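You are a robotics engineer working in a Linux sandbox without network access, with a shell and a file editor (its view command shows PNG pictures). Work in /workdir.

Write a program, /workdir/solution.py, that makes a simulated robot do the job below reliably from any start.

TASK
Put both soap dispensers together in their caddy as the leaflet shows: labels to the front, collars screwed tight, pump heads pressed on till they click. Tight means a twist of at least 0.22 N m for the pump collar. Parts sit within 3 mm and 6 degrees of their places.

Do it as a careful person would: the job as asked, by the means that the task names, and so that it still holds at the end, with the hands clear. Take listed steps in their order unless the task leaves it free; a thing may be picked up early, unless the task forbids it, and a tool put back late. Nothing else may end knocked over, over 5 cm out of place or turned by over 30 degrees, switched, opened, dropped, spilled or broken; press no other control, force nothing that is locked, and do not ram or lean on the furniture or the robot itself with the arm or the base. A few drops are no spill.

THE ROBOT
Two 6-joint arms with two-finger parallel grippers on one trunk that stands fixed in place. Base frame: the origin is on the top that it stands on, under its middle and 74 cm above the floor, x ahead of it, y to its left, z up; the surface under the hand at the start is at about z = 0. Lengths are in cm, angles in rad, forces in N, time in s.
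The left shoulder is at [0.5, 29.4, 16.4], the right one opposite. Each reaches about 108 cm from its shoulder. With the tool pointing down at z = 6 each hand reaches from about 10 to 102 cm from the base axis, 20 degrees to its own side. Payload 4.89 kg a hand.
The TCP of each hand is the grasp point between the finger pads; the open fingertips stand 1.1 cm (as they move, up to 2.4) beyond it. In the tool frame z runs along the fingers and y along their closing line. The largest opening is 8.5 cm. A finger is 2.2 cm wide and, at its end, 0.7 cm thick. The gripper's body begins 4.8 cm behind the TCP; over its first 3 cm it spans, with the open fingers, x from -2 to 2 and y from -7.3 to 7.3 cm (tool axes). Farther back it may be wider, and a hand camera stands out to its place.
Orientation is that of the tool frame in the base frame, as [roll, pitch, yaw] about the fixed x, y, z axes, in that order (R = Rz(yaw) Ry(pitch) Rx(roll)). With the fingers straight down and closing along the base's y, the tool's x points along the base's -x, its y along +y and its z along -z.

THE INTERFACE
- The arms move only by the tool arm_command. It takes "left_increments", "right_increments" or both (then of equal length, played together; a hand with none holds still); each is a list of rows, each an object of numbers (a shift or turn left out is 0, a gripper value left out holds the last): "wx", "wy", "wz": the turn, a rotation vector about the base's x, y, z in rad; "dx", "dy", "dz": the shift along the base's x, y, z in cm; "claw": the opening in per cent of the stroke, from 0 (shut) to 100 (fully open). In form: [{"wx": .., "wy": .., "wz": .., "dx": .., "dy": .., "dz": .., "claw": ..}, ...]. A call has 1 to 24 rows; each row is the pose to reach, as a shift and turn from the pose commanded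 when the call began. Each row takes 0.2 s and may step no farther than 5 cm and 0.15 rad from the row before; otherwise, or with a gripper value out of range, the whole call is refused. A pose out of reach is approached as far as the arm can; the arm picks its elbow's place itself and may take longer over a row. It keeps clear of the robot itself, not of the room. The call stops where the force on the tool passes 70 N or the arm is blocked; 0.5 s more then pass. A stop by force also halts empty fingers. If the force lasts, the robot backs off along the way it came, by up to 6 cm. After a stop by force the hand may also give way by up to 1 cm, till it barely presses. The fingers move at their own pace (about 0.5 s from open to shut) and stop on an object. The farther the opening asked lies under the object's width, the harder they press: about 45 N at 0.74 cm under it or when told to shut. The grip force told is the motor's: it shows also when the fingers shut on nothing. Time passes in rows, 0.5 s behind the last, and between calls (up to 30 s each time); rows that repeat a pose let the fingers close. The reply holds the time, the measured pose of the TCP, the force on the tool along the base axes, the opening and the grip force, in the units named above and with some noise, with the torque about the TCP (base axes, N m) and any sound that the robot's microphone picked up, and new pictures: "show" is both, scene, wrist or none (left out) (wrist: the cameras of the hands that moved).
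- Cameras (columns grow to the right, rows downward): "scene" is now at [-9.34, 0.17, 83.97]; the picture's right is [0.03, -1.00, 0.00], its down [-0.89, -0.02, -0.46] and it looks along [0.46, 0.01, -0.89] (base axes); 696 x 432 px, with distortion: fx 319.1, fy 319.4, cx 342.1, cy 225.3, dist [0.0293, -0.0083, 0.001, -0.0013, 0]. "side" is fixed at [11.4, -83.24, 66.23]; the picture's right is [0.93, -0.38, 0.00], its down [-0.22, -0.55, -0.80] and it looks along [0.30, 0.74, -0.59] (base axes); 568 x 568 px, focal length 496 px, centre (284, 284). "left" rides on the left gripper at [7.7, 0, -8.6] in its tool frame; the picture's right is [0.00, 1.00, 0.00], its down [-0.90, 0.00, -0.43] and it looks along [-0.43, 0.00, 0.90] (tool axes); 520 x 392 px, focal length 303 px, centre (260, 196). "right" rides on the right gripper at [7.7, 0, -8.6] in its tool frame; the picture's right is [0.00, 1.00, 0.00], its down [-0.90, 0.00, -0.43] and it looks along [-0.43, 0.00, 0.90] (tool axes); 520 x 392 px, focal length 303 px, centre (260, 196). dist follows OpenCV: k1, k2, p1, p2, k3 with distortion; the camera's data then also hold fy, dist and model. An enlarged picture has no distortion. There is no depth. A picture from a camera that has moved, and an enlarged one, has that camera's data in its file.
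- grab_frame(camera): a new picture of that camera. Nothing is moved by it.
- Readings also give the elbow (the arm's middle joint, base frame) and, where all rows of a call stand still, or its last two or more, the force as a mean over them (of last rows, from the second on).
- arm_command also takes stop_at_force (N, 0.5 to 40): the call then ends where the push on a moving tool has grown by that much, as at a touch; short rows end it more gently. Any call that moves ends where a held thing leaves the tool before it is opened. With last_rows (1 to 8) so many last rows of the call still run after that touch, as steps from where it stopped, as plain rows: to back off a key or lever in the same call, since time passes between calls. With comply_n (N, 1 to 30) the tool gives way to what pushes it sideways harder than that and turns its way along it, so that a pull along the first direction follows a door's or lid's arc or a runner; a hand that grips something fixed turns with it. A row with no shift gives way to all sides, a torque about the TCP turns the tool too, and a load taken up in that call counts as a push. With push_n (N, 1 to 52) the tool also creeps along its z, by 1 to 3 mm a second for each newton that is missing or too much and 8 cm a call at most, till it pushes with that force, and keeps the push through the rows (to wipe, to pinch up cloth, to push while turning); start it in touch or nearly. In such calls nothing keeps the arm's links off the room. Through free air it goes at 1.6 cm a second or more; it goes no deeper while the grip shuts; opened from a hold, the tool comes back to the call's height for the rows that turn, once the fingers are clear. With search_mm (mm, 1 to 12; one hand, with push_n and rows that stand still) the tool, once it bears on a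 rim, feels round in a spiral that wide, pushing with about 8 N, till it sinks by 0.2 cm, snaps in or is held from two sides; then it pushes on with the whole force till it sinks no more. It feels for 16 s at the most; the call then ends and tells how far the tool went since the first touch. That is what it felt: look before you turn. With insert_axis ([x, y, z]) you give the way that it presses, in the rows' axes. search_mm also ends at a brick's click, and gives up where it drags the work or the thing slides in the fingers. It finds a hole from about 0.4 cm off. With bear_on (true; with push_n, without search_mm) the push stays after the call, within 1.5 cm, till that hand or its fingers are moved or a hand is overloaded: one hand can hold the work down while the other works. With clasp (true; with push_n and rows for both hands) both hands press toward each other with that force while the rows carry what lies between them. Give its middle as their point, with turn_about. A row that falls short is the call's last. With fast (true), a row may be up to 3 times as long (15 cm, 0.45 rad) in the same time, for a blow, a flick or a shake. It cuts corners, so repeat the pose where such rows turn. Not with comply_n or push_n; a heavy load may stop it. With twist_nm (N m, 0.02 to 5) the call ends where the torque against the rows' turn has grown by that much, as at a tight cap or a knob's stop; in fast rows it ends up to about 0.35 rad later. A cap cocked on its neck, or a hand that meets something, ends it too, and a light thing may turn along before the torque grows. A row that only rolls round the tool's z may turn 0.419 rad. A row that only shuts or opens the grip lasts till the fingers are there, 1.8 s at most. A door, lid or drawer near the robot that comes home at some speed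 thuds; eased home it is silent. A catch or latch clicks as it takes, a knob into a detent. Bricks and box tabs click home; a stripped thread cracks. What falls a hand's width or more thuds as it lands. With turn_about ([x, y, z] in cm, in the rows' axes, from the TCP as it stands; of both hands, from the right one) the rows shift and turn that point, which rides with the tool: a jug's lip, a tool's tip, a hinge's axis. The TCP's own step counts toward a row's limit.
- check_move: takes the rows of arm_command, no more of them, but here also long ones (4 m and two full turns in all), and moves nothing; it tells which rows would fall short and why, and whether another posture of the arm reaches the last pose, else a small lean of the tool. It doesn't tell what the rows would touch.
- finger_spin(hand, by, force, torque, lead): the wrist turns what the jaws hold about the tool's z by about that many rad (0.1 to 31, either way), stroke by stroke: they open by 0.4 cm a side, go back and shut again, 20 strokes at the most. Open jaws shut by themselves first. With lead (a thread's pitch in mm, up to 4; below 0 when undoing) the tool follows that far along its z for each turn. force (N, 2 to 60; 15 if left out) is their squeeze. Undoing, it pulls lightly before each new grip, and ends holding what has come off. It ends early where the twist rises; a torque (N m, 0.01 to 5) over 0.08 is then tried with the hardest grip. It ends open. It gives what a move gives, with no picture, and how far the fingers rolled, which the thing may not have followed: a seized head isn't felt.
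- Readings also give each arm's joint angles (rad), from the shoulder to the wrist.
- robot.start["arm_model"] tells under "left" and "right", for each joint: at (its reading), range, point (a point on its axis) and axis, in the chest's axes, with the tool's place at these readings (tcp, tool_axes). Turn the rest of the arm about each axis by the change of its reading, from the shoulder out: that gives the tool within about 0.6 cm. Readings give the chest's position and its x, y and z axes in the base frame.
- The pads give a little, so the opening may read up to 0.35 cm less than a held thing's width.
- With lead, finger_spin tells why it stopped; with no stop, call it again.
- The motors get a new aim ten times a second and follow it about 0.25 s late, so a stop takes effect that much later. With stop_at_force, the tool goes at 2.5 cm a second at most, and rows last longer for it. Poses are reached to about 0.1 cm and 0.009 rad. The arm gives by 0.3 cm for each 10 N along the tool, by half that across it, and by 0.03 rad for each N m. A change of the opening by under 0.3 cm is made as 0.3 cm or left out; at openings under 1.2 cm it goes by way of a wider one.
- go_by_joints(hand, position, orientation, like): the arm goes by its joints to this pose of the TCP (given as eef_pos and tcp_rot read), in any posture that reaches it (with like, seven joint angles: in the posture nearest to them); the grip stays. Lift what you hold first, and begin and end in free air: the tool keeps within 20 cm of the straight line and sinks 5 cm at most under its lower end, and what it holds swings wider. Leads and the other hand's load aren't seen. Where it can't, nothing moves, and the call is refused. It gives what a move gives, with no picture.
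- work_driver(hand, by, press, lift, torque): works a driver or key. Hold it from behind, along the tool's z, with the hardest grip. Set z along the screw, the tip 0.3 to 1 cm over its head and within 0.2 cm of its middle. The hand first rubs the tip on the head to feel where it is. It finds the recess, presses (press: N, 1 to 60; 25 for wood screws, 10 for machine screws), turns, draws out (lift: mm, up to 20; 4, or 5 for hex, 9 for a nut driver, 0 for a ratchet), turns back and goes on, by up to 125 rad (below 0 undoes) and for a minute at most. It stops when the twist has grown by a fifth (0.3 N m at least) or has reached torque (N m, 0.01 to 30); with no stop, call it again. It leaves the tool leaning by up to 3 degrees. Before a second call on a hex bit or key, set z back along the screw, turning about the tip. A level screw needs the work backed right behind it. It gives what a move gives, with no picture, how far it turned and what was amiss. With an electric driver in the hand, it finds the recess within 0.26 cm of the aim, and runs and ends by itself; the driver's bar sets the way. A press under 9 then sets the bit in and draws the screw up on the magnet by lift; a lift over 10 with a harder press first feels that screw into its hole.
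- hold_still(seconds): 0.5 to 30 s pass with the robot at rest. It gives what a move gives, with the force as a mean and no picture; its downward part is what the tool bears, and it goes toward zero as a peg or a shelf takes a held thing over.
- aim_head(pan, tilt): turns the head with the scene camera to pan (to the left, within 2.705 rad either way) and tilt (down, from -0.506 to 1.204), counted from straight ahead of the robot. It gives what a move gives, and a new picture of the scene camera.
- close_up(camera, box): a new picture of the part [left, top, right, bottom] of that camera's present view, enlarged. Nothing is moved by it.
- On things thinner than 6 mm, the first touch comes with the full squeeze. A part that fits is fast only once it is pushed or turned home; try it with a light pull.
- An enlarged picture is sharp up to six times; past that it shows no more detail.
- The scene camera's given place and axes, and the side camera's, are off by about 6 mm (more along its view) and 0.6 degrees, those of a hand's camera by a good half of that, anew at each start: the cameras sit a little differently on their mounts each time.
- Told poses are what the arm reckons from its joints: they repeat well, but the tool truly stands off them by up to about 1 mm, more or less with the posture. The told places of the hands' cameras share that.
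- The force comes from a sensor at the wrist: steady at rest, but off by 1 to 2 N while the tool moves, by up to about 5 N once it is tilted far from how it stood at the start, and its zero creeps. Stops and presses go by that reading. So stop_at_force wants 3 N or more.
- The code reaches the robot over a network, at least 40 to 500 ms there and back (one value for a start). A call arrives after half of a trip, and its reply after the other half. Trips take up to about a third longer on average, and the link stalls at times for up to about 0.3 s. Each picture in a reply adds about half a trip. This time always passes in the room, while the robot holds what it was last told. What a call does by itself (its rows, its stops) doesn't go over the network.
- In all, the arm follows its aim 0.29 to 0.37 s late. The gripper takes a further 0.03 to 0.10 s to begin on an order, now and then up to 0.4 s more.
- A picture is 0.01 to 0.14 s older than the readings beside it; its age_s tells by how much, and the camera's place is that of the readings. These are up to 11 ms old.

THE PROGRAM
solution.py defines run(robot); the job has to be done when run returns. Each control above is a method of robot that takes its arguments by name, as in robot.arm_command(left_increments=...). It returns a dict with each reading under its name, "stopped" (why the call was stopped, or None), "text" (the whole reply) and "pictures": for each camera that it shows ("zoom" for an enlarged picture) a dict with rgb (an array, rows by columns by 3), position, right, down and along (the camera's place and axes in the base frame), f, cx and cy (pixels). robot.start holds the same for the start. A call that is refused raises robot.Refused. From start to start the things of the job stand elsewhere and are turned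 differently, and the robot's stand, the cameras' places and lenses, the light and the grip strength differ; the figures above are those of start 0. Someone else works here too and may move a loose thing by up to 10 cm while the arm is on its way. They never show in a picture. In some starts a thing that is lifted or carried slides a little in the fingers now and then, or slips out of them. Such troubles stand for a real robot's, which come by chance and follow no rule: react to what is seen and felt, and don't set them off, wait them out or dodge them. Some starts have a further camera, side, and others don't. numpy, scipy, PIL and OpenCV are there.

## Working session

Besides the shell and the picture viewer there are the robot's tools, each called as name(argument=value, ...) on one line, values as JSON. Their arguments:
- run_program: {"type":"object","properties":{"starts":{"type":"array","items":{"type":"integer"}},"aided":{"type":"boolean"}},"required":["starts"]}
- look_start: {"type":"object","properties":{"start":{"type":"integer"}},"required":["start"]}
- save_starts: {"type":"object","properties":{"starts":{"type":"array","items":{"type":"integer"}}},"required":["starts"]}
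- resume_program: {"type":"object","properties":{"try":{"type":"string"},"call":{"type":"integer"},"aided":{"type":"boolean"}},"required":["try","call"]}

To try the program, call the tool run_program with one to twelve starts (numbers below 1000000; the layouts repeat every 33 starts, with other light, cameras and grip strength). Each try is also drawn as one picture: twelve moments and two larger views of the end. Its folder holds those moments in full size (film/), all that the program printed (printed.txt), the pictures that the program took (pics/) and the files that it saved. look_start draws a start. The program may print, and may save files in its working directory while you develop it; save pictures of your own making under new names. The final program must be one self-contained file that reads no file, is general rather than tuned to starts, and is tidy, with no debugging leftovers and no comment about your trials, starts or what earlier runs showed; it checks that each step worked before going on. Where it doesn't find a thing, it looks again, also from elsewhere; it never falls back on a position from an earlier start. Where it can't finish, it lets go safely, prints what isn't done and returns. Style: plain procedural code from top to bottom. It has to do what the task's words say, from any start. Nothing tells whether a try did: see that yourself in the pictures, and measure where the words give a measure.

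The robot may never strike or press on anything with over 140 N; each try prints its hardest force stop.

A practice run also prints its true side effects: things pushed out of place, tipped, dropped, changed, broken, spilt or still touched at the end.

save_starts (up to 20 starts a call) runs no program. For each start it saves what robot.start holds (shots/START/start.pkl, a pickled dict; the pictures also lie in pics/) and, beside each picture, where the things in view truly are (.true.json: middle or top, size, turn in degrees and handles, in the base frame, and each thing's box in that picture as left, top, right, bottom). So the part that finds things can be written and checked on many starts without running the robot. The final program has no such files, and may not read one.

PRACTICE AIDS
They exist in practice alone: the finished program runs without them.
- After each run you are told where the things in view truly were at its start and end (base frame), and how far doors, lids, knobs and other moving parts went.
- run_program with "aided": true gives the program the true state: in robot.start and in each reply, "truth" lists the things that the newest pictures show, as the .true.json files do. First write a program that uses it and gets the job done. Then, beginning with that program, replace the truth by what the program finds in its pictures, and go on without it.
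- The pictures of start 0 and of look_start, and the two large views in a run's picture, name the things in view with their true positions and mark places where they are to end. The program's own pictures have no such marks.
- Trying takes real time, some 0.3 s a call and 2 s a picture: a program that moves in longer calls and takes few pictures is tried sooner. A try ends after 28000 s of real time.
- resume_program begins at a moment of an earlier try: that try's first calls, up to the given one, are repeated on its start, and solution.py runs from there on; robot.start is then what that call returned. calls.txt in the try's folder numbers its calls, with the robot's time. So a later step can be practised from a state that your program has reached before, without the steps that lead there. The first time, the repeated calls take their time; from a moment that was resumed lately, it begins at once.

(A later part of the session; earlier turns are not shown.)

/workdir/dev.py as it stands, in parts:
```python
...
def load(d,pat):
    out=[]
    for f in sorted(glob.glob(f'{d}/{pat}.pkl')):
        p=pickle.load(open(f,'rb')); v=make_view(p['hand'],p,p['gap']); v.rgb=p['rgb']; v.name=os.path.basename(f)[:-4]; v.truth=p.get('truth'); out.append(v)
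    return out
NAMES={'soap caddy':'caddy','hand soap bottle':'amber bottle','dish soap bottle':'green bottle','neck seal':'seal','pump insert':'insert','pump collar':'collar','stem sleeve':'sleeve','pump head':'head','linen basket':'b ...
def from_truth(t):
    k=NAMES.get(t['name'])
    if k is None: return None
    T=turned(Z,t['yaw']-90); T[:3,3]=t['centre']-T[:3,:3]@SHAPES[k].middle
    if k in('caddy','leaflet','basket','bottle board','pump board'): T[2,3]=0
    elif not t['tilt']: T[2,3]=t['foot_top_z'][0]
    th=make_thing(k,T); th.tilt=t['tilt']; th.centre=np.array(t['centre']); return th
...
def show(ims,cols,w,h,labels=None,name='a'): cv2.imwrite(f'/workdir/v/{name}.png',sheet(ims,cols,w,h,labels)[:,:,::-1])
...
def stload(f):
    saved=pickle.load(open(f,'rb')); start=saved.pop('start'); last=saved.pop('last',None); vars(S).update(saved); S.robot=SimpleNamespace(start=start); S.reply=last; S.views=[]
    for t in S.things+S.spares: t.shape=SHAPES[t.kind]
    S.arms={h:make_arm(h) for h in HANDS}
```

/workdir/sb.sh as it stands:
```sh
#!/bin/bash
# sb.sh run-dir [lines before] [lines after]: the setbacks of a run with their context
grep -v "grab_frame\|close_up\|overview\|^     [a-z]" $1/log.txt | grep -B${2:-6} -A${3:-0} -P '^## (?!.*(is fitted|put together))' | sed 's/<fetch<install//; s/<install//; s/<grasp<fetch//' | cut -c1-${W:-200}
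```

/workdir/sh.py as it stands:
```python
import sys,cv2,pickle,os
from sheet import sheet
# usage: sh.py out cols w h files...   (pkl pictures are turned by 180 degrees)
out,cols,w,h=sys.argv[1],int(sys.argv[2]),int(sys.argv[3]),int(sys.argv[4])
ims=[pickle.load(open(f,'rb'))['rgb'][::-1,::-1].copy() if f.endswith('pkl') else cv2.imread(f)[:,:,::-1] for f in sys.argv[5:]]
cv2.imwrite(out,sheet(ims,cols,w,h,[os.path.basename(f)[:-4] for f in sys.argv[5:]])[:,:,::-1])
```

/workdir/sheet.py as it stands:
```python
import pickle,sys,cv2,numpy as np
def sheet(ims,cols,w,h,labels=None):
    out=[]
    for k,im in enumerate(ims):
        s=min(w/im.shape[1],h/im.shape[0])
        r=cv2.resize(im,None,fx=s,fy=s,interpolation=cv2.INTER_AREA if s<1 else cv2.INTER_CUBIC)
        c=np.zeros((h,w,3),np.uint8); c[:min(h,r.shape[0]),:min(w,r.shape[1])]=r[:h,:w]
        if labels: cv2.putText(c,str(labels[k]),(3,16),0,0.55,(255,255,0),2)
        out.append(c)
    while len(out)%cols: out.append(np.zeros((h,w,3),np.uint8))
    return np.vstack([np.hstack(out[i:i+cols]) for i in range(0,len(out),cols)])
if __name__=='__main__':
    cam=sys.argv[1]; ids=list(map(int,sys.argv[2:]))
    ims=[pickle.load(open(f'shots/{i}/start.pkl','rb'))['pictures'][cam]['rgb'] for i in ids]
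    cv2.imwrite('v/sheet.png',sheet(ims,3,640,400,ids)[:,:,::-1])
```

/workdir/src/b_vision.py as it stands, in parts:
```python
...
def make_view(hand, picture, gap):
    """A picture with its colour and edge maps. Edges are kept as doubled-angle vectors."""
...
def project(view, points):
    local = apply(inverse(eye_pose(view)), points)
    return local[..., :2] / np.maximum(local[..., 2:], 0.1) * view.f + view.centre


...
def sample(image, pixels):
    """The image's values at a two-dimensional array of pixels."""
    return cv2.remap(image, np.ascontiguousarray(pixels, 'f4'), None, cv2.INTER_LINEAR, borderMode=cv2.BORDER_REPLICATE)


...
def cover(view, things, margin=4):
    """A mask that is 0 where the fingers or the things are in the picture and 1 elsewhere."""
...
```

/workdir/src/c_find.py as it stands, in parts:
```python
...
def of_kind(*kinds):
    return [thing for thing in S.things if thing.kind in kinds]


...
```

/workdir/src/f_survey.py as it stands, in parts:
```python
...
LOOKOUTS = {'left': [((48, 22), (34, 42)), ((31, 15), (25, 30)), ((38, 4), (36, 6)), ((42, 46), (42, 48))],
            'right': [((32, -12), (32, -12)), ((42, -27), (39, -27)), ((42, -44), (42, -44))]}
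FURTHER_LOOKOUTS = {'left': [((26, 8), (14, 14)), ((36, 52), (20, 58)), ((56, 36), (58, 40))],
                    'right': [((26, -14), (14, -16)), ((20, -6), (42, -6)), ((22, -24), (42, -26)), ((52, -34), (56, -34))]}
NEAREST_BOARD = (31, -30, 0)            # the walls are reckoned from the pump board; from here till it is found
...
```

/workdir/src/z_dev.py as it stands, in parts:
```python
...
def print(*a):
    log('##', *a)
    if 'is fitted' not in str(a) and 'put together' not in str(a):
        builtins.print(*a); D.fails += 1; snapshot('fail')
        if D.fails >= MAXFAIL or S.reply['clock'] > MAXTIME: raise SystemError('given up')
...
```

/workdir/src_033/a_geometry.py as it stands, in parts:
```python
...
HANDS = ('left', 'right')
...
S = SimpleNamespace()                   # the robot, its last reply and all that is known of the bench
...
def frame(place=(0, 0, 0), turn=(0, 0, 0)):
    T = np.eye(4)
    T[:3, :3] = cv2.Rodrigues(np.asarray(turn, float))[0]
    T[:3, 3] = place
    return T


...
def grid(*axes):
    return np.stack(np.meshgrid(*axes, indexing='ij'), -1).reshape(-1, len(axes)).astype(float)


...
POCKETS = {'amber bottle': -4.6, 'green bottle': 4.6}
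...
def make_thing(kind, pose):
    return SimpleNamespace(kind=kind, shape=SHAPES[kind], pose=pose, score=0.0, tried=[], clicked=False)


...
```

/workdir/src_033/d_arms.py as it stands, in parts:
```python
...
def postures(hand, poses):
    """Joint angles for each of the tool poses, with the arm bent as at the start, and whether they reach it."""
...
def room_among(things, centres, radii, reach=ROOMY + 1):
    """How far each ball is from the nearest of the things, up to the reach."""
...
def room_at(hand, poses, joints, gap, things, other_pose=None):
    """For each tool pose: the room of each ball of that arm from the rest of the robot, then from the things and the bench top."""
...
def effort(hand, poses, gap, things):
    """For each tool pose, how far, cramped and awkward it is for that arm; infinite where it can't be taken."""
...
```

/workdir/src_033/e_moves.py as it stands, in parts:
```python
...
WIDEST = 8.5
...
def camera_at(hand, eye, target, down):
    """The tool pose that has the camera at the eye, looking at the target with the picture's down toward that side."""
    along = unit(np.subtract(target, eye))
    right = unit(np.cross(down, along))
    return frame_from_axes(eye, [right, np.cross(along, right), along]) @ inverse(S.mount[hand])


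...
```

```bash
cd /workdir && W=190 ./sb.sh runs/035_start373 14 0; cat t_sv.py; cat dev.py | head -80
```

```text
146 224s R feel<put_on n10 {'stop_at_force': 5} p[29.83 -8.9  13.85] tilt23 yaw-19 gap2.67 g14 F[ 1.2 -0.7  0.6] STOP stopped in row 8 (right hand): touch 
    grip [-0.33 -0.09  1.69] axis [ 0.39 -0.02 -0.92] seal 0.12 at[29.47 -8.9  12.16] tilt0.2 yaw-49 err[-0.93  0.2  -2.64] truetilt23 dyaw178
148 242s R put_on n2 {'push_n': 9, 'search_mm': 3, 'insert_axis': [0, 0, -1]} p[29.82 -8.85 13.83] tilt23 yaw-21 gap2.67 g14 F[3.  3.4 9.4]  the right tool went since the first touch: [-0.05
149 242s R glide<rise<put_on n1  p[29.67 -8.92 15.52] tilt23 yaw-20 gap2.67 g13 F[ 1.2 -0.2  0.1]  
151 244s R travel<reach_one<put_on n4  p[30.37 -7.03 20.81] tilt23 yaw-19 gap2.67 g13 F[ 1.5 -0.3  0.5]  
    grip [-0.34 -0.11  1.7 ] axis [ 0.39 -0.02 -0.92] seal 0.08 at[30.   -7.06 19.12] tilt0.1 yaw-49 err[-1.    0.14 -2.68] truetilt23 dyaw178
    caddy [ 0.03 -0.02] caddy 0.50 at[28.5  -4.46  0.  ] tilt0.0 yaw-169 err[ 0.   -0.06  0.  ] truetilt0 dyaw0
    seat True [0.5, 0.42] caddy 0.53 at[28.5  -4.46  0.  ] tilt0.0 yaw-169 err[ 0.   -0.06  0.  ] truetilt0 dyaw0 green bottle 0.45 at[29.41 -8.97  0.8 ] tilt0.0 yaw-169 err[ 0.01 -0.07 -0.0
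155 246s R glide<put_on n2  p[29.82 -8.98 16.45] tilt23 yaw-19 gap2.67 g14 F[ 1.1 -0.4  0.1]  
156 247s R glide<put_on n1  p[29.77 -8.95 14.48] tilt23 yaw-19 gap2.67 g13 F[0.9 0.  0.5]  
157 249s R feel<put_on n10 {'stop_at_force': 5} p[29.74 -8.96 13.88] tilt23 yaw-19 gap2.67 g14 F[ 1.8 -0.7  0.6] STOP stopped in row 8 (right hand): touch 
    grip [-0.34 -0.1   1.7 ] axis [ 0.39 -0.02 -0.92] seal 0.16 at[29.37 -8.98 12.18] tilt0.1 yaw-49 err[-1.03  0.12 -2.72] truetilt23 dyaw178
159 267s R put_on n2 {'push_n': 9, 'search_mm': 3, 'insert_axis': [0, 0, -1]} p[29.67 -8.81 13.89] tilt23 yaw-18 gap2.65 g8 F[-0.2 -1.2  6.3]  the right tool went since the first touch: [-0.
160 268s R glide<rise<put_on n1  p[29.68 -8.76 15.55] tilt23 yaw-19 gap2.59 g9 F[ 1.6  0.  -0.4]  
## 268 s: the seal does not go onto its seat
--
179 285s R feel<put_on n10 {'stop_at_force': 5} p[29.73 -8.97 13.89] tilt23 yaw-19 gap2.65 g11 F[ 1.1 -0.3  0.7] STOP stopped in row 9 (right hand): touch 
    grip [-0.37 -0.1   1.71] axis [ 0.39 -0.02 -0.92] seal 0.15 at[29.4  -8.99 12.17] tilt0.2 yaw-49 err[-0.9   0.11 -2.73] truetilt23 dyaw178
181 302s R put_on n2 {'push_n': 9, 'search_mm': 3, 'insert_axis': [0, 0, -1]} p[29.61 -8.76 13.93] tilt23 yaw-19 gap2.65 g10 F[ 2.3 -2.   5.6]  the right tool went since the first touch: [-0
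182 303s R glide<rise<put_on n1  p[29.55 -8.78 15.6 ] tilt23 yaw-19 gap2.65 g10 F[ 1.6 -0.4 -0.4]  
184 305s R travel<reach_one<put_on n4  p[30.3  -7.06 20.74] tilt22 yaw-19 gap2.65 g10 F[ 1.2 -0.8  0.2]  
    grip [-0.37 -0.07  1.7 ] axis [ 0.39 -0.02 -0.92] seal 0.11 at[29.98 -7.05 19.03] tilt0.3 yaw-49 err[-0.93  0.15 -2.77] truetilt23 dyaw178
    caddy [-0.01  0.01] caddy 0.48 at[28.47 -4.48  0.  ] tilt0.0 yaw-169 err[-0.03 -0.08  0.  ] truetilt0 dyaw0
    seat True [0.48, 0.47] caddy 0.53 at[28.47 -4.48  0.  ] tilt0.0 yaw-169 err[-0.03 -0.08  0.  ] truetilt0 dyaw0 green bottle 0.45 at[29.34 -8.93  0.8 ] tilt0.0 yaw-169 err[-0.06 -0.03 -0.
188 307s R glide<put_on n2  p[29.71 -8.92 16.48] tilt23 yaw-19 gap2.65 g10 F[ 1.1 -0.2  0.9]  
189 308s R glide<put_on n1  p[29.63 -8.91 14.52] tilt23 yaw-19 gap2.65 g10 F[ 1.6 -0.1  0.2]  
190 311s R feel<put_on n10 {'stop_at_force': 5} p[29.73 -8.91 13.85] tilt23 yaw-19 gap2.65 g10 F[1.7 0.1 0.9] STOP stopped in row 9 (right hand): touch 
    grip [-0.36 -0.08  1.7 ] axis [ 0.39 -0.02 -0.92] seal 0.16 at[29.39 -8.92 12.14] tilt0.1 yaw-48 err[-0.91  0.18 -2.76] truetilt23 dyaw179
192 328s R put_on n2 {'push_n': 9, 'search_mm': 3, 'insert_axis': [0, 0, -1]} p[29.82 -8.72 13.91] tilt23 yaw-20 gap2.59 g10 F[ 0.6 -2.6  5.6]  the right tool went since the first touch: [0.
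193 329s R glide<rise<put_on n1  p[29.8  -8.66 15.62] tilt23 yaw-19 gap2.65 g10 F[ 1.5 -0.2 -0.5]  
## 329 s: the seal does not go onto its seat
import sys; sys.path.insert(0,'/workdir')
from sv import *
for name,views,truth,allt in surveys(*sys.argv[1:]):
    out=[]; t0=time.process_time(); S.spares=[]; S.refuted=[]; before=list(S.things); counts={k:n-len(of_kind(k)) for k,n in STOCK.items()}
    find_stock(views)
    for kind,count in counts.items():
        found=[t for t in of_kind(kind) if not any(t is b for b in before)]; sp=[t for t in S.spares if t.kind==kind][:1]
        tr=[t for t in truth if NAMES[t['name']]==kind]; n=0; o=''
        for i,f in enumerate(found+sp):
            e=[np.linalg.norm(middle_of(f)-t['centre']) for t in tr]; o+='s'*(i>=len(found))
            if e and min(e)<1.2:
                t=tr[np.argmin(e)]; n+=i<len(found); dt=abs(tilt_of(f.pose)-(t['tilt'] or 0)); dt=min(dt,abs(180-dt)) if kind=='sleeve' else dt
                o+=f"{f.score*100:2.0f}"+(f"(e{min(e):.1f} dt{dt:.0f})" if min(e)>0.35 or dt>8 else '')+' '
            else: o+=f"F{f.score*100:2.0f} "
        if count: out.append(f"{kind[:2]}{'' if n==count else '!!'} {o}")
    print(f'{name:15s}','| '.join(out),f'{time.process_time()-t0:.0f}s',flush=True)
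import glob,pickle,time,sys,os
for _f in sorted(glob.glob('/workdir/src/[a-y]_*.py')): exec(compile(open(_f).read(),_f,'exec'))
from sheet import sheet
np.set_printoptions(precision=3,suppress=True,linewidth=200)
M0=frame((7.7,0,-8.6),(0,-0.4446,0))@turned(Z,90)
def reset():
    S.mount={h:M0 for h in HANDS}; S.correction={h:np.eye(4) for h in HANDS}; S.things=[]; S.outdated=False
def load(d,pat):
    out=[]
    for f in sorted(glob.glob(f'{d}/{pat}.pkl')):
        p=pickle.load(open(f,'rb')); v=make_view(p['hand'],p,p['gap']); v.rgb=p['rgb']; v.name=os.path.basename(f)[:-4]; v.truth=p.get('truth'); out.append(v)
    return out
NAMES={'soap caddy':'caddy','hand soap bottle':'amber bottle','dish soap bottle':'green bottle','neck seal':'seal','pump insert':'insert','pump collar':'collar','stem sleeve':'sleeve','pump head':'head','linen basket':'basket','leaflet':'leaflet','bottle board':'bottle board','pump board':'pump board'}
def from_truth(t):
    k=NAMES.get(t['name'])
    if k is None: return None
    T=turned(Z,t['yaw']-90); T[:3,3]=t['centre']-T[:3,:3]@SHAPES[k].middle
    if k in('caddy','leaflet','basket','bottle board','pump board'): T[2,3]=0
    elif not t['tilt']: T[2,3]=t['foot_top_z'][0]
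    th=make_thing(k,T); th.tilt=t['tilt']; th.centre=np.array(t['centre']); return th
def truth(d): return [from_truth(t) for t in pickle.load(open(d+'/truth.p','rb')).values()]
def draw(view,things,k=1,gamma=0.7,crop=None,others=()):
    im=cv2.resize((255*(view.rgb/255.)**gamma).astype('u1'),None,fx=k,fy=k,interpolation=cv2.INTER_CUBIC)
    for t in things:
        if t is None: continue
        e=outline(t.shape,t.pose,eye_pose(view)[:3,3],planes_in([view.fingers,*others]),200); P=apply(t.pose,e.point); O=getattr(e,'outward',P)
        for (u,v),o in zip((project(view,P)+.5)*k-.5,O):
            if 0<=u<im.shape[1]-1 and 0<=v<im.shape[0]-1: im[int(round(v)),int(round(u))]=(0,255,0) if o.any() else (255,0,255); im[int(round(v)),int(round(u))+1 if u<im.shape[1]-2 else 0]=im[int(round(v)),int(round(u))]
    if crop is not None:
        c=(project(view,crop[0])+.5)*k; r=int(crop[1]*pixels_per_cm(view,crop[0])*k/2); im=cv2.getRectSubPix(im,(2*r,2*r),(float(round(c[0]))-.5,float(round(c[1]))-.5))
    return im[::-1,::-1].copy()
def show(ims,cols,w,h,labels=None,name='a'): cv2.imwrite(f'/workdir/v/{name}.png',sheet(ims,cols,w,h,labels)[:,:,::-1])
DIRS=sorted(glob.glob('/workdir/runs/013_start*'))
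def calib(d):
    reset(); f=d+'/corr.p'
    if os.path.exists(f): S.correction=pickle.load(open(f,'rb'))

def fixtures(d):
    S.things=[make_thing(k,T) for k,T in pickle.load(open(d+'/fix.p','rb'))]+[make_thing('arm base',frame((6,y,0))) for y in (42,-42)]+[make_thing('mast',np.eye(4))]
def err(t,T):
    g=min((x for x in T if x and (x.kind==t.kind or 1)),key=lambda x:np.linalg.norm(x.centre-middle_of(t))); return g,middle_of(t)-g.centre

def kload(f):
    """Restores the state saved with a picture of a dev run."""
    p=pickle.load(open(f,'rb')); p['rgb']=cv2.imdecode(p['jpg'],-1); S.mount,S.correction=p['mount'],p['correction']; S.things=[]; S.held=None; S.stacks={k:{} for k in POCKETS}; S.outdated=False
    for k,P,sc,fitted,held in p['things']:
        if k not in SHAPES: continue
        t=make_thing(k,P); t.score=sc; S.things.append(t)
        if held: S.held=t
    v=make_view(p['hand'],p,p['gap']); v.rgb=p['rgb']; v.truth=p['truth']; v.why=p['why']; v.name=os.path.basename(f)[:-4]
    return v
def terr(t,v):
    c=[x for x in v.truth if NAMES.get(x['name'])==t.kind]
    if not c: return ''
    g=min(c,key=lambda x:np.linalg.norm(middle_of(t)-x['centre'])); return f"err{(middle_of(t)-g['centre']).round(2)} tt{g['tilt']}"

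def stload(f):
    saved=pickle.load(open(f,'rb')); start=saved.pop('start'); last=saved.pop('last',None); vars(S).update(saved); S.robot=SimpleNamespace(start=start); S.reply=last; S.views=[]
    for t in S.things+S.spares: t.shape=SHAPES[t.kind]
    S.arms={h:make_arm(h) for h in HANDS}
```

```bash
cd /workdir && awk '$1>=112 && $1<=147 || (f && !/^[0-9]/) {print; f=1} $1>147 && /^[0-9]/ {exit}' runs/035_start373/log.txt | grep -v close_up | cut -c1-200; ls runs/035_start373/d | sed -n 14,50p | tr '\n' ' '
```

```text
112 179s R glide<put_on<install n1  p[27.55  0.05 11.86] tilt0 yaw102 gap5.40 g35 F[ 0.3  0.  -1.1]  
113 184s R feel<put_on<install n20 {'stop_at_force': 5} p[27.57  0.09  9.1 ] tilt0 yaw102 gap5.40 g35 F[ 0.1  0.  -0.3]  
114 186s R feel<put_on<install n6 {'stop_at_force': 5} p[27.57  0.01  8.34] tilt0 yaw102 gap5.40 g35 F[-0.2 -0.2  1.1] STOP stopped in row 6 (right hand): touch 
115 187s R set_gap<let_go<install n1  p[27.56  0.01  8.34] tilt0 yaw102 gap6.64 g0 F[ 0.3 -0.6  1.1]  
116 188s R glide<rise<install n3  p[27.55  0.   14.31] tilt0 yaw102 gap6.64 g0 F[ 0.4 -0.5  0. ]  
118 192s R travel<reach_one<is_home<install n16  p[19.76 -1.49 22.03] tilt0 yaw11 gap8.53 g0 F[ 0.2 -0.2  0.4]  
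    label True [3.91 0.   0.   0.  ] amber bottle 0.49 at[27.54 -0.02  0.8 ] tilt0.0 yaw-169 err[-0.06 -0.02 -0.05] truetilt0 dyaw-0
    home True [-0.02 -0.08 -0.  ] amber bottle 0.49 at[27.54 -0.02  0.8 ] tilt0.0 yaw-169 err[-0.06 -0.02 -0.05] truetilt0 dyaw-0
## 192 s: the bottle is fitted (amber bottle)
===== install [('seal', 'green bottle')] call 119 cpu 55 real 479
121 197s R travel<hover_over<grasp<fetch n14  p[26.16 37.81  8.69] tilt0 yaw30 gap4.21 g0 F[0.3 0.  1. ]  
    plan 3 right cost1.0 gap4.2 directTrue nearFalse p[26.13 37.83  2.65] z[ 0. -0. -1.] y[-0.5   0.87 -0.  ]
    recognise seal 0.63 at[25.99 37.88  0.  ] tilt0.0 yaw-1 err[-0.01 -0.02  0.  ] truetilt0 dyaw-173
124 199s R travel<hover_over<grasp<fetch n2  p[25.95 37.84  8.63] tilt0 yaw29 gap4.21 g0 F[0.3 0.  0.7]  
    plan 3 right cost0.5 gap4.2 directTrue nearTrue p[25.99 37.88  2.65] z[-0.  0. -1.] y[-0.49  0.87  0.  ]
125 202s R feel<grasp<fetch<install n14 {'stop_at_force': 8} p[26.   37.89  2.63] tilt0 yaw29 gap4.21 g0 F[ 0.1 -0.1  0.3]  
126 203s R set_gap<take_hold<grasp<fetch n1  p[25.99 37.89  2.63] tilt0 yaw29 gap2.73 g19 F[-0.4 -0.4  0.9]  
127 204s R glide<rise<lift<fetch n1  p[25.97 37.89  3.63] tilt0 yaw29 gap2.73 g19 F[0.  0.2 0.2]  
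128 205s R glide<lift<fetch<install n2  p[25.97 37.9   7.63] tilt0 yaw29 gap2.73 g19 F[ 0.2 -0.5 -0.3]  
130 210s R travel<reach_one<put_on<install n17  p[29.6  -6.93 21.74] tilt0 yaw-4 gap2.67 g14 F[ 0.6 -0.1  0.9]  
    grip [-0.05 -0.11  1.83] axis [-0.01 -0.   -1.  ] seal 0.02 at[29.64 -7.05 19.91] tilt0.3 yaw-34 err[ 0.05 -0.15 -2.89] truetilt1 dyaw-180
    caddy [-0.08  0.01] caddy 0.29 at[28.39 -4.44  0.  ] tilt0.0 yaw-168 err[-0.1  -0.04  0.  ] truetilt0 dyaw1
    seat True [0.29, 0.39] caddy 0.53 at[28.39 -4.44  0.  ] tilt0.0 yaw-168 err[-0.1  -0.04  0.  ] truetilt0 dyaw1 green bottle 0.45 at[29.38 -8.96  0.8 ] tilt0.0 yaw-168 err[-0.02 -0.06 -0.05] trueti
134 212s R glide<put_on<install n2  p[29.27 -8.9  16.65] tilt1 yaw-3 gap2.67 g14 F[0.4 0.2 1.1]  
135 213s R glide<put_on<install n1  p[29.33 -8.83 14.61] tilt1 yaw-4 gap2.67 g14 F[ 0.1 -0.6  1.1]  
136 215s R feel<put_on<install n10 {'stop_at_force': 5} p[29.37 -8.81 14.1 ] tilt0 yaw-4 gap2.67 g14 F[-0.4 -0.4  2.2] STOP stopped in row 8 (right hand): touch 
    grip [-0.3  -0.11  1.67] axis [ 0.39 -0.02 -0.92] seal 0.19 at[29.66 -8.95 12.43] tilt22.8 yaw-36 err[ 0.11 -0.14 -2.8 ] truetilt1 dyaw178
138 216s R glide<rise<put_on<install n1  p[29.33 -8.82 15.69] tilt0 yaw-4 gap2.67 g14 F[ 0.3 -0.2  0.3]  
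140 219s R travel<reach_one<put_on<install n7  p[30.38 -7.05 20.78] tilt23 yaw-18 gap2.67 g14 F[ 0.8 -0.5  0.8]  
    grip [-0.33 -0.11  1.68] axis [ 0.39 -0.02 -0.92] seal 0.09 at[30.02 -7.06 19.1 ] tilt0.4 yaw-48 err[-0.98  0.13 -2.7 ] truetilt23 dyaw178
    caddy [ 0.08 -0.  ] caddy 0.48 at[28.48 -4.44  0.  ] tilt0.0 yaw-169 err[-0.02 -0.04  0.  ] truetilt0 dyaw0
    seat True [0.48, 0.46] caddy 0.53 at[28.48 -4.44  0.  ] tilt0.0 yaw-169 err[-0.02 -0.04  0.  ] truetilt0 dyaw0 green bottle 0.45 at[29.41 -8.94  0.8 ] tilt0.0 yaw-169 err[ 0.01 -0.04 -0.05] trueti
144 221s R glide<put_on<install n2  p[29.84 -8.85 16.48] tilt23 yaw-19 gap2.67 g14 F[ 1.6 -0.3  0.1]  
145 222s R glide<put_on<install n1  p[29.72 -8.98 14.43] tilt23 yaw-19 gap2.67 g14 F[1.1 0.3 0.2]  
146 224s R feel<put_on<install n10 {'stop_at_force': 5} p[29.83 -8.9  13.85] tilt23 yaw-19 gap2.67 g14 F[ 1.2 -0.7  0.6] STOP stopped in row 8 (right hand): touch 
    grip [-0.33 -0.09  1.69] axis [ 0.39 -0.02 -0.92] seal 0.12 at[29.47 -8.9  12.16] tilt0.2 yaw-49 err[-0.93  0.2  -2.64] truetilt23 dyaw178
0109_grip_amber.jpg 0110_seat_bottle.jpg 0119_home_bottle.jpg 0122_rec_seal.jpg 0131_grip_seal.jpg 0133_seat_seal.jpg 0137_grip_seal.jpg 0141_grip_seal.jpg 0143_seat_seal.jpg 0147_grip_seal.jpg 0152_grip_seal.jpg 0154_seat_seal.jpg 0158_grip_seal.jpg 0164_grip_seal.jpg 0166_seat_seal.jpg 0170_grip_seal.jpg 0174_grip_seal.jpg 0176_seat_seal.jpg 0180_grip_seal.jpg 0185_grip_seal.jpg 0187_seat_seal.jpg 0191_grip_seal.jpg 0195_grip_seal.jpg 0206_rec_seal.jpg 0215_grip_seal.jpg 0217_seat_seal.jpg 0224_home_seal.jpg 0227_rec_seal.jpg 0236_grip_seal.jpg 0238_seat_seal.jpg 0245_home_seal.jpg 0255_rec_inser.jpg 0264_grip_inser.jpg 0266_seat_insert.jpg 0273_home_insert.jpg 0281_rec_inser.jpg 0290_grip_inser.jpg 
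```

```bash
cd /workdir && python sh.py v/a.png 3 520 392 runs/035_start373/d/{0131_grip_seal,0133_seat_seal,0137_grip_seal,0141_grip_seal,0195_grip_seal,0206_rec_seal}.jpg; awk '$1>=193 && $1<=215 || (f && !/^[0-9]/) {print; f=1} $1>215 && /^[0-9]/ {exit}' runs/035_start373/log.txt | grep -v close_up | cut -c1-200
```

```text
193 329s R glide<rise<put_on<install n1  p[29.8  -8.66 15.62] tilt23 yaw-19 gap2.65 g10 F[ 1.5 -0.2 -0.5]  
## 329 s: the seal does not go onto its seat
194 331s R back_off n3  p[31.97 -9.35 21.14] tilt23 yaw-19 gap2.65 g9 F[ 1.   0.3 -0.3]  
    grip [-0.38 -0.1   1.7 ] axis [ 0.39 -0.02 -0.92] seal 0.05 at[31.64 -9.38 19.43] tilt0.1 yaw-49 err[-0.96  0.12 -2.77] truetilt23 dyaw178
197 335s R travel<reach_one<set_down<fetch n11  p[18.2  -6.26  6.05] tilt22 yaw-60 gap2.65 g10 F[1.4 0.2 0.8]  
198 338s R feel<set_down<fetch<install n15 {'stop_at_force': 4} p[18.32 -6.17  2.55] tilt23 yaw-60 gap2.65 g10 F[ 0.7 -0.3  0.9]  
199 339s R set_gap<let_go<set_down<fetch n1  p[18.32 -6.17  2.55] tilt23 yaw-60 gap3.92 g0 F[ 0.8 -0.3  0.8]  
200 341s R glide<set_down<fetch<install n3  p[19.43 -8.2   8.12] tilt23 yaw-60 gap3.92 g0 F[ 1.  -0.4  0.1]  
202 346s R park<travel<hover_over<grasp n17  p[ 40.03 -45.93  42.02] tilt0 yaw0 gap8.53 g0 F[0.7 0.3 0.6]  
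204 350s L travel<hover_over<grasp<fetch n20  p[29.18 22.34 21.22] tilt0 yaw-15 gap4.21 g0 F[ 0.5 -0.6  0.3]  
205 352s L travel<hover_over<grasp<fetch n3  p[29.15 22.41  9.67] tilt0 yaw-15 gap4.21 g0 F[ 0.  -0.3  1. ]  
    plan 3 left cost-0.4 gap4.2 directTrue nearFalse p[29.19 22.36  3.65] z[ 0. -0. -1.] y[ 0.26  0.97 -0.  ]
    recognise seal 0.61 at[29.11 22.41  1.  ] tilt0.0 yaw0 err[0.01 0.01 0.  ] truetilt0 dyaw159
208 354s L travel<hover_over<grasp<fetch n2  p[29.16 22.4   9.68] tilt0 yaw-15 gap4.21 g0 F[-0.2 -0.1  1. ]  
    plan 3 left cost-1.3 gap4.2 directTrue nearTrue p[29.11 22.41  3.65] z[-0.  0. -1.] y[0.26 0.97 0.  ]
209 357s L feel<grasp<fetch<install n13 {'stop_at_force': 8} p[29.12 22.39  3.64] tilt0 yaw-15 gap4.21 g0 F[-0.1 -0.2  0.4]  
210 358s L set_gap<take_hold<grasp<fetch n1  p[29.12 22.39  3.65] tilt0 yaw-15 gap2.73 g19 F[ 0.2 -0.5  0.6]  
211 359s L glide<rise<lift<fetch n1  p[29.1  22.39  4.59] tilt0 yaw-15 gap2.73 g19 F[ 0.2 -0.5  0.1]  
212 360s L glide<lift<fetch<install n2  p[29.08 22.41  8.62] tilt0 yaw-15 gap2.73 g19 F[-0.1 -0.1  0.1]  
214 364s L travel<reach_one<put_on<install n12  p[30.81 -7.63 21.75] tilt0 yaw-49 gap2.73 g19 F[0.4 0.1 0.6]  
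    grip [ 0.05 -0.07  2.63] axis [-0.  0. -1.] seal 0.54 at[30.71 -7.64 19.12] tilt0.5 yaw-34 err[ 0.01 -0.04  0.02] truetilt1 dyaw159
```

View /workdir/v/a.png

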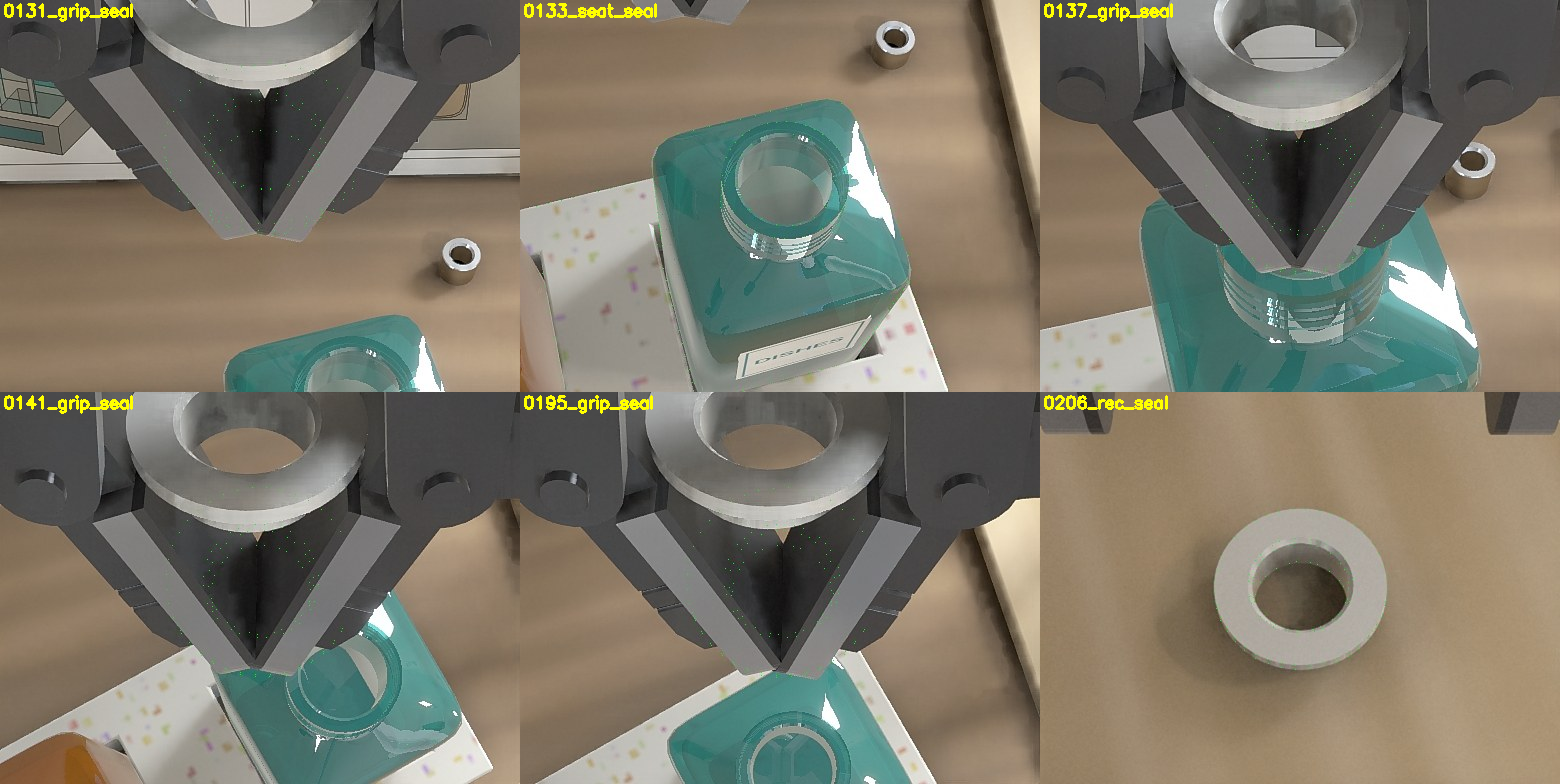

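```bash
cd /workdir && cat > t_cov.py <<'E'
import sys; sys.path.insert(0,'/workdir')
from dev import *
import json
stload(sorted(glob.glob('runs/035_start381/st/*.pkl'))[2])
S.things=[t for t in S.things if t.kind in ('leaflet','arm base','mast','pump board')]
xs,ys=np.arange(2,72,.5),np.arange(-62,74,.5)
cells=grid(xs,ys,[0.5])
def cov(L,offset=(0,0)):
    n=np.zeros(len(cells))
    for hand in HANDS:
        for eye,target in L[hand]:
            pose=camera_at(hand,(*(np.add(eye,offset)),46),(*target,0),X); cam=pose@S.mount[hand]
            pic=dict(rgb=np.zeros((392,520,3),'u1'),position=cam[:3,3],right=cam[:3,0],down=cam[:3,1],along=cam[:3,2],f=303,cx=260,cy=196)
            v=make_view(hand,pic,8.5); m=cover(v,[t for t in S.things if t.kind!='pump board'],10)
            n+=sample(m,project(v,cells)[None].clip(-5,900))[0]>0.9 if len(cells)<32000 else np.concatenate([sample(m,project(v,c)[None].clip(-5,900))[0]>0.9 for c in np.array_split(cells,4)])
    return n.reshape(len(xs),len(ys))
pts=[]
for f in glob.glob('shots/*/pics/*.true.json'):
    j=json.load(open(f)); L=j if isinstance(j,list) else j.get('things',j)
    pts+=[t['centre'][:2] for t in (L.values() if isinstance(L,dict) else L) if isinstance(t,dict) and t.get('name') in('neck seal','stem sleeve')]
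ims=[]
both={h:LOOKOUTS[h]+FURTHER_LOOKOUTS[h] for h in HANDS}
for L,off in ((LOOKOUTS,(0,0)),(both,4*np.array([np.cos(2.4),np.sin(2.4)]))):
    n=cov(L,off); im=np.array([(0,0,0),(200,60,60),(220,200,60),(80,200,80),(60,140,220)],'u1')[n.clip(0,4).astype(int)]
    im=cv2.resize(im,None,fx=3,fy=3,interpolation=0)
    for x,y in pts: cv2.circle(im,(int((y+62)*6),int((x-2)*6)),3,(255,255,255),-1)
    ims.append(im[::-1,::-1].copy())
show(ims,2,816,420)
E
OPENBLAS_NUM_THREADS=1 python t_cov.py
```

```text
(no output)
```

View /workdir/v/a.png

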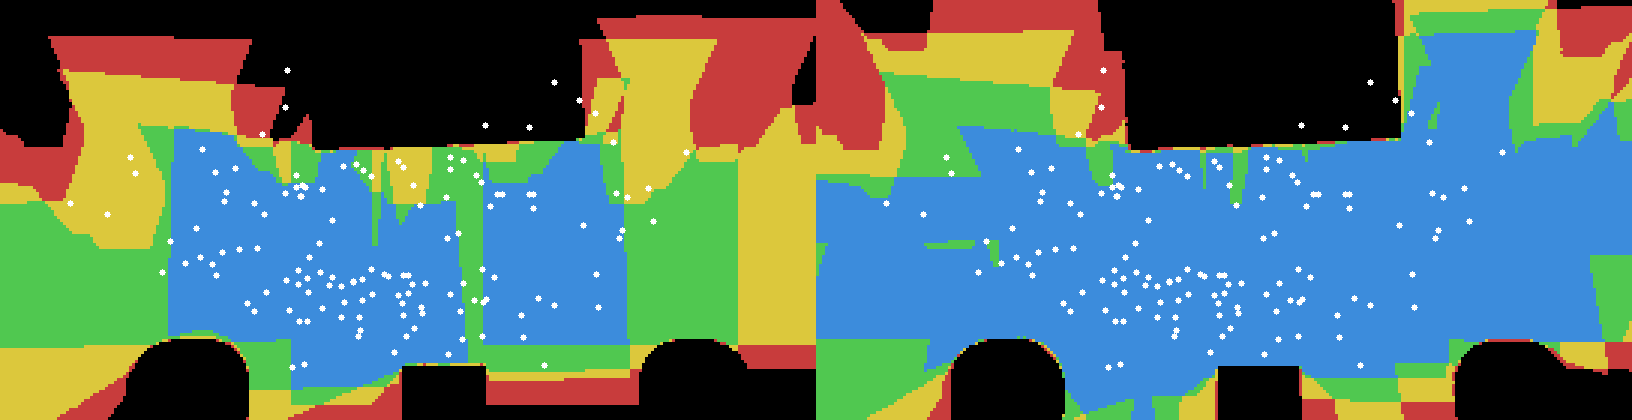

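```bash
cd /workdir && cat > t_cov2.py <<'E'
import sys; sys.path.insert(0,'/workdir')
from dev import *
import json
stload(sorted(glob.glob('runs/035_start381/st/*.pkl'))[2])
base=[t for t in S.things if t.kind in ('arm base','mast')]
def view_of(hand,eye,target):
    pose=camera_at(hand,(*eye,46),(*target,0),X); cam=pose@S.mount[hand]
    return make_view(hand,dict(rgb=np.zeros((392,520,3),'u1'),position=cam[:3,3],right=cam[:3,0],down=cam[:3,1],along=cam[:3,2],f=303,cx=260,cy=196),8.5),pose
lay={}
for s in range(33):
    T={}
    for f in glob.glob(f'shots/{s}/pics/*.true.json'):
        j=json.load(open(f)); L=j if isinstance(j,list) else j.get('things',j)
        for t in (L.values() if isinstance(L,dict) else L):
            if isinstance(t,dict) and t.get('name') in NAMES: T[(t['name'],tuple(np.round(t['centre'],0)))]=t
    lay[s]=[from_truth(t) for t in T.values()]
def test(name,L):
    V=[view_of(h,*l) for h in HANDS for l in L[h]]; hands=[h for h in HANDS for l in L[h]]; low=[]; share=[]; un=collections.Counter()
    for s,T in lay.items():
        big=[t for t in T if t.kind in('leaflet','caddy','basket',*POCKETS)]+base
        pb=[t for t in T if t.kind=='pump board']
        masks=[cover(v,big,8) for v,_ in V]
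        count=lambda P: sum(sample(m,project(v,P)[None].clip(-5,900))[0]>0.9 for (v,_),m in zip(V,masks))
        for t in T:
            if t.kind in('seal','sleeve'):
                n=count(t.centre[None])[0]
                if n<2: low.append((s,t.kind,tuple(t.centre[:2].round().astype(int).tolist()),int(n)))
        P=grid(np.arange(10,66,2),np.arange(-44,66,2),[0.5]); P=P[room_among(big,P,0,9.)>3]; n=count(P); share.append([(n>0).mean(),(n>1).mean()])
        walls=make_thing('walls',frame((*pb[0].pose[:2,3],0))) if pb else make_thing('walls',frame(NEAREST_BOARD))
        for i,((v,pose),h) in enumerate(zip(V,hands)):
            if not np.isfinite(effort(h,pose,WIDEST,base+[walls,make_thing('unknown',np.eye(4))])[0]): un[i]+=1
    print(name,np.mean(share,0),np.min(share,0),'unreachable',dict(un),low)
test('now',LOOKOUTS)
A={'left':LOOKOUTS['left']+[((52,30),(55,30))],'right':LOOKOUTS['right']}; test('A',A)
B={'left':LOOKOUTS['left']+[((52,32),(56,32))],'right':LOOKOUTS['right']+[((51,-22),(55,-22))]}; test('B',B)
F={'left':B['left']+[((26, 8), (14, 14)), ((36, 52), (20, 58)), ((52, 50), (58, 54))],'right':B['right']+FURTHER_LOOKOUTS['right'][:3]+[((51,-38),(55,-38))]}; test('F',F)
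E
OPENBLAS_NUM_THREADS=1 python t_cov2.py
```

```text
now [0.983 0.893] [0.957 0.868] unreachable {0: 10, 3: 33} [(9, 'seal', (54, 26), 0), (15, 'seal', (50, 30), 1), (18, 'seal', (60, 26), 0)]
A [0.997 0.944] [0.988 0.926] unreachable {0: 10, 3: 33, 4: 10} [(9, 'seal', (54, 26), 1), (18, 'seal', (60, 26), 1)]
B [0.998 0.968] [0.992 0.948] unreachable {0: 10, 3: 33, 4: 10, 8: 10} [(9, 'seal', (54, 26), 1), (18, 'seal', (60, 26), 1)]
F [1.    0.998] [0.998 0.993] unreachable {0: 10, 3: 33, 4: 10, 6: 33, 7: 33, 11: 10, 15: 10} []
```

```bash
cd /workdir && for d in runs/03[45]_start*; do echo -n "$(basename $d | cut -c10-): $(ls $d/d | grep survey | sed 's/_survey.*//' | sort | uniq -c | awk '{printf $1" "}')| "; done; echo; cat > t_cov3.py <<'E'
import sys; sys.path.insert(0,'/workdir')
from dev import *
for d in sorted(glob.glob('runs/03[45]_start*')):
    stload(sorted(glob.glob(d+'/st/*.pkl'))[1])
    for a in S.arms.values(): a.barred=[]
    things=[t for t in S.things if t.kind in('walls','arm base','mast')]+[make_thing('unknown',np.eye(4))]
    out=[]
    for hand,eye,target in [('left',(48,22),(34,42)),('left',(42,46),(42,48)),('left',(42,42),(42,48)),('left',(52,32),(56,32)),('left',(48,32),(55,32)),('left',(36,52),(20,58)),('left',(36,44),(22,56)),('left',(52,50),(58,54)),('left',(48,42),(56,52)),('right',(51,-22),(55,-22)),('right',(47,-22),(54,-22)),('right',(51,-38),(55,-38))]:
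        pose=camera_at(hand,(*eye,46),(*target,0),X); j,ok=postures(hand,pose[None])
        r=room_at(hand,pose[None],j,WIDEST,things)[0]; n=len(r)//2
        out.append(f"{'' if ok[0] else 'X'}{r[:n].min():4.1f}/{r[n:].min():4.1f}")
    print(d[-3:],of_kind('walls')[0].pose[:2,3].round(),' '.join(out))
E
OPENBLAS_NUM_THREADS=1 python t_cov3.py
```

```text
342: 6 | 363: 6 7 | 364: 6 | 367: 6 | 368: 6 | 371: 6 | 372: 6 | 374: 6 7 7 7 12 | 377: 6 | 379: 6 | 385: 6 7 | 391: 5 3 | 365: 6 7 | 369: 6 | 373: 5 | 374: 6 | 376: 6 | 378: 6 7 | 381: 6 7 | 383: 6 | 386: 6 | 390: 6 | 393: 6 | 394: 6 | 
342 [ 36. -15.]  3.0/ 2.3  3.0/-3.6  3.0/-2.1  3.0/ 0.8  3.0/ 0.7  3.0/-4.9  3.0/-3.0  3.0/-3.7  3.0/-1.4  3.0/ 2.6  3.0/ 3.0  3.0/ 2.6
363 [ 36. -25.]  3.0/ 2.3  3.0/-3.6  3.0/-2.1  3.0/ 0.8  3.0/ 0.7  3.0/-4.9  3.0/-3.0  3.0/-3.7  3.0/-1.4  3.0/ 2.9  3.0/ 3.0  3.0/ 2.9
364 [ 36. -15.]  3.0/ 2.3  3.0/-3.6  3.0/-2.2  3.0/ 0.8  3.0/ 0.7  3.0/-4.9  3.0/-3.0  3.0/-3.7  3.0/-1.5  3.0/ 2.9  3.0/ 3.0  3.0/ 2.9
367 [ 36. -25.]  3.0/ 2.3  3.0/-3.6  3.0/-2.1  3.0/ 0.8  3.0/ 0.7  3.0/-4.9  3.0/-3.0  3.0/-3.7  3.0/-1.4  3.0/ 2.6  3.0/ 3.0  3.0/ 2.6
368 [ 36. -10.]  3.0/ 2.3  3.0/-3.7  3.0/-2.2  3.0/ 0.8  3.0/ 0.7  3.0/-4.9  3.0/-3.0  3.0/-3.7  3.0/-1.5  3.0/ 2.9  3.0/ 3.0  3.0/ 2.9
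371 [ 36. -15.]  3.0/ 2.3  3.0/-3.6  3.0/-2.1  3.0/ 0.8  3.0/ 0.7  3.0/-4.9  3.0/-3.0  3.0/-3.7  3.0/-1.4  3.0/ 2.9  3.0/ 3.0  3.0/ 2.9
372 [ 36. -25.]  3.0/ 2.3  3.0/-3.6  3.0/-2.1  3.0/ 0.8  3.0/ 0.7  3.0/-4.9  3.0/-3.0  3.0/-3.7  3.0/-1.4  3.0/ 2.6  3.0/ 3.0  3.0/ 2.6
374 [35. -5.]  3.0/ 2.3  3.0/-3.6  3.0/-2.1  3.0/ 0.8  3.0/ 0.7  3.0/-4.9  3.0/-3.0  3.0/-3.7  3.0/-1.4  3.0/ 2.5  3.0/ 3.0  3.0/ 2.5
377 [ 34. -25.]  3.0/ 2.3  3.0/-3.6  3.0/-2.1  3.0/ 0.8  3.0/ 0.7  3.0/-4.9  3.0/-3.0  3.0/-3.7  3.0/-1.4  3.0/ 2.0  3.0/ 3.0  3.0/ 2.0
379 [ 36. -15.]  3.0/ 2.3  3.0/-3.6  3.0/-2.1  3.0/ 0.8  3.0/ 0.7  3.0/-4.9  3.0/-3.0  3.0/-3.7  3.0/-1.4  3.0/ 2.7  3.0/ 3.0  3.0/ 2.7
385 [ 36. -14.]  3.0/ 2.3  3.0/-3.6  3.0/-2.1  3.0/ 0.8  3.0/ 0.7  3.0/-4.9  3.0/-3.0  3.0/-3.7  3.0/-1.4  3.0/ 2.6  3.0/ 3.0  3.0/ 2.6
391 [ 30. -29.]  3.0/-1.8  3.0/-3.6  3.0/-2.1  3.0/-1.8  3.0/ 0.7  3.0/-5.4  3.0/-3.0  3.0/-4.2  3.0/-1.4  3.0/-0.9  3.0/ 1.5  3.0/-0.9
365 [ 36. -15.]  3.0/ 2.3  3.0/-3.6  3.0/-2.1  3.0/ 0.8  3.0/ 0.7  3.0/-4.9  3.0/-3.0  3.0/-3.7  3.0/-1.4  3.0/ 2.7  3.0/ 3.0  3.0/ 2.7
369 [34. -4.]  3.0/ 2.1  3.0/-3.6  3.0/-2.1  3.0/ 0.8  3.0/ 0.7  3.0/-4.9  3.0/-3.0  3.0/-3.7  3.0/-1.5  3.0/ 1.8  3.0/ 3.0  3.0/ 1.8
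373 [ 31. -30.]  3.0/-0.9  3.0/-3.6  3.0/-2.1  3.0/-0.9  3.0/ 0.7  3.0/-5.7  3.0/-3.0  3.0/-4.5  3.0/-1.5  3.0/ 0.0  3.0/ 2.0  3.0/ 0.0
374 [35. -5.]  3.0/ 2.3  3.0/-3.6  3.0/-2.1  3.0/ 0.8  3.0/ 0.7  3.0/-4.9  3.0/-3.0  3.0/-3.7  3.0/-1.4  3.0/ 2.5  3.0/ 3.0  3.0/ 2.5
376 [ 36. -11.]  3.0/ 2.3  3.0/-3.6  3.0/-2.1  3.0/ 0.8  3.0/ 0.7  3.0/-4.9  3.0/-3.0  3.0/-3.7  3.0/-1.4  3.0/ 2.9  3.0/ 3.0  3.0/ 2.9
378 [ 35. -20.]  3.0/ 2.3  3.0/-3.6  3.0/-2.1  3.0/ 0.8  3.0/ 0.7  3.0/-4.9  3.0/-3.0  3.0/-3.7  3.0/-1.5  3.0/ 2.3  3.0/ 3.0  3.0/ 2.3
381 [ 36. -25.]  3.0/ 2.3  3.0/-3.6  3.0/-2.1  3.0/ 0.8  3.0/ 0.7  3.0/-4.9  3.0/-3.0  3.0/-3.7  3.0/-1.4  3.0/ 2.8  3.0/ 3.0  3.0/ 2.8
383 [ 34. -10.]  3.0/ 2.3  3.0/-3.6  3.0/-2.1  3.0/ 0.8  3.0/ 0.7  3.0/-4.9  3.0/-3.0  3.0/-3.7  3.0/-1.4  3.0/ 1.8  3.0/ 3.0  3.0/ 1.8
386 [ 35. -15.]  3.0/ 2.3  3.0/-3.7  3.0/-2.2  3.0/ 0.7  3.0/ 0.7  3.0/-4.9  3.0/-3.1  3.0/-3.8  3.0/-1.5  3.0/ 2.5  3.0/ 3.0  3.0/ 2.5
390 [36. -5.]  3.0/ 2.3  3.0/-3.6  3.0/-2.1  3.0/ 0.8  3.0/ 0.7  3.0/-4.9  3.0/-3.0  3.0/-3.7  3.0/-1.5  3.0/ 2.6  3.0/ 3.0  3.0/ 2.6
393 [ 36. -20.]  3.0/ 2.3  3.0/-3.6  3.0/-2.2  3.0/ 0.8  3.0/ 0.7  3.0/-4.9  3.0/-3.0  3.0/-3.7  3.0/-1.5  3.0/ 2.5  3.0/ 3.0  3.0/ 2.5
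394 [ 35. -20.]  3.0/ 2.3  3.0/-3.6  3.0/-2.1  3.0/ 0.8  3.0/ 0.7  3.0/-4.9  3.0/-3.0  3.0/-3.7  3.0/-1.4  3.0/ 2.2  3.0/ 3.0  3.0/ 2.2
```

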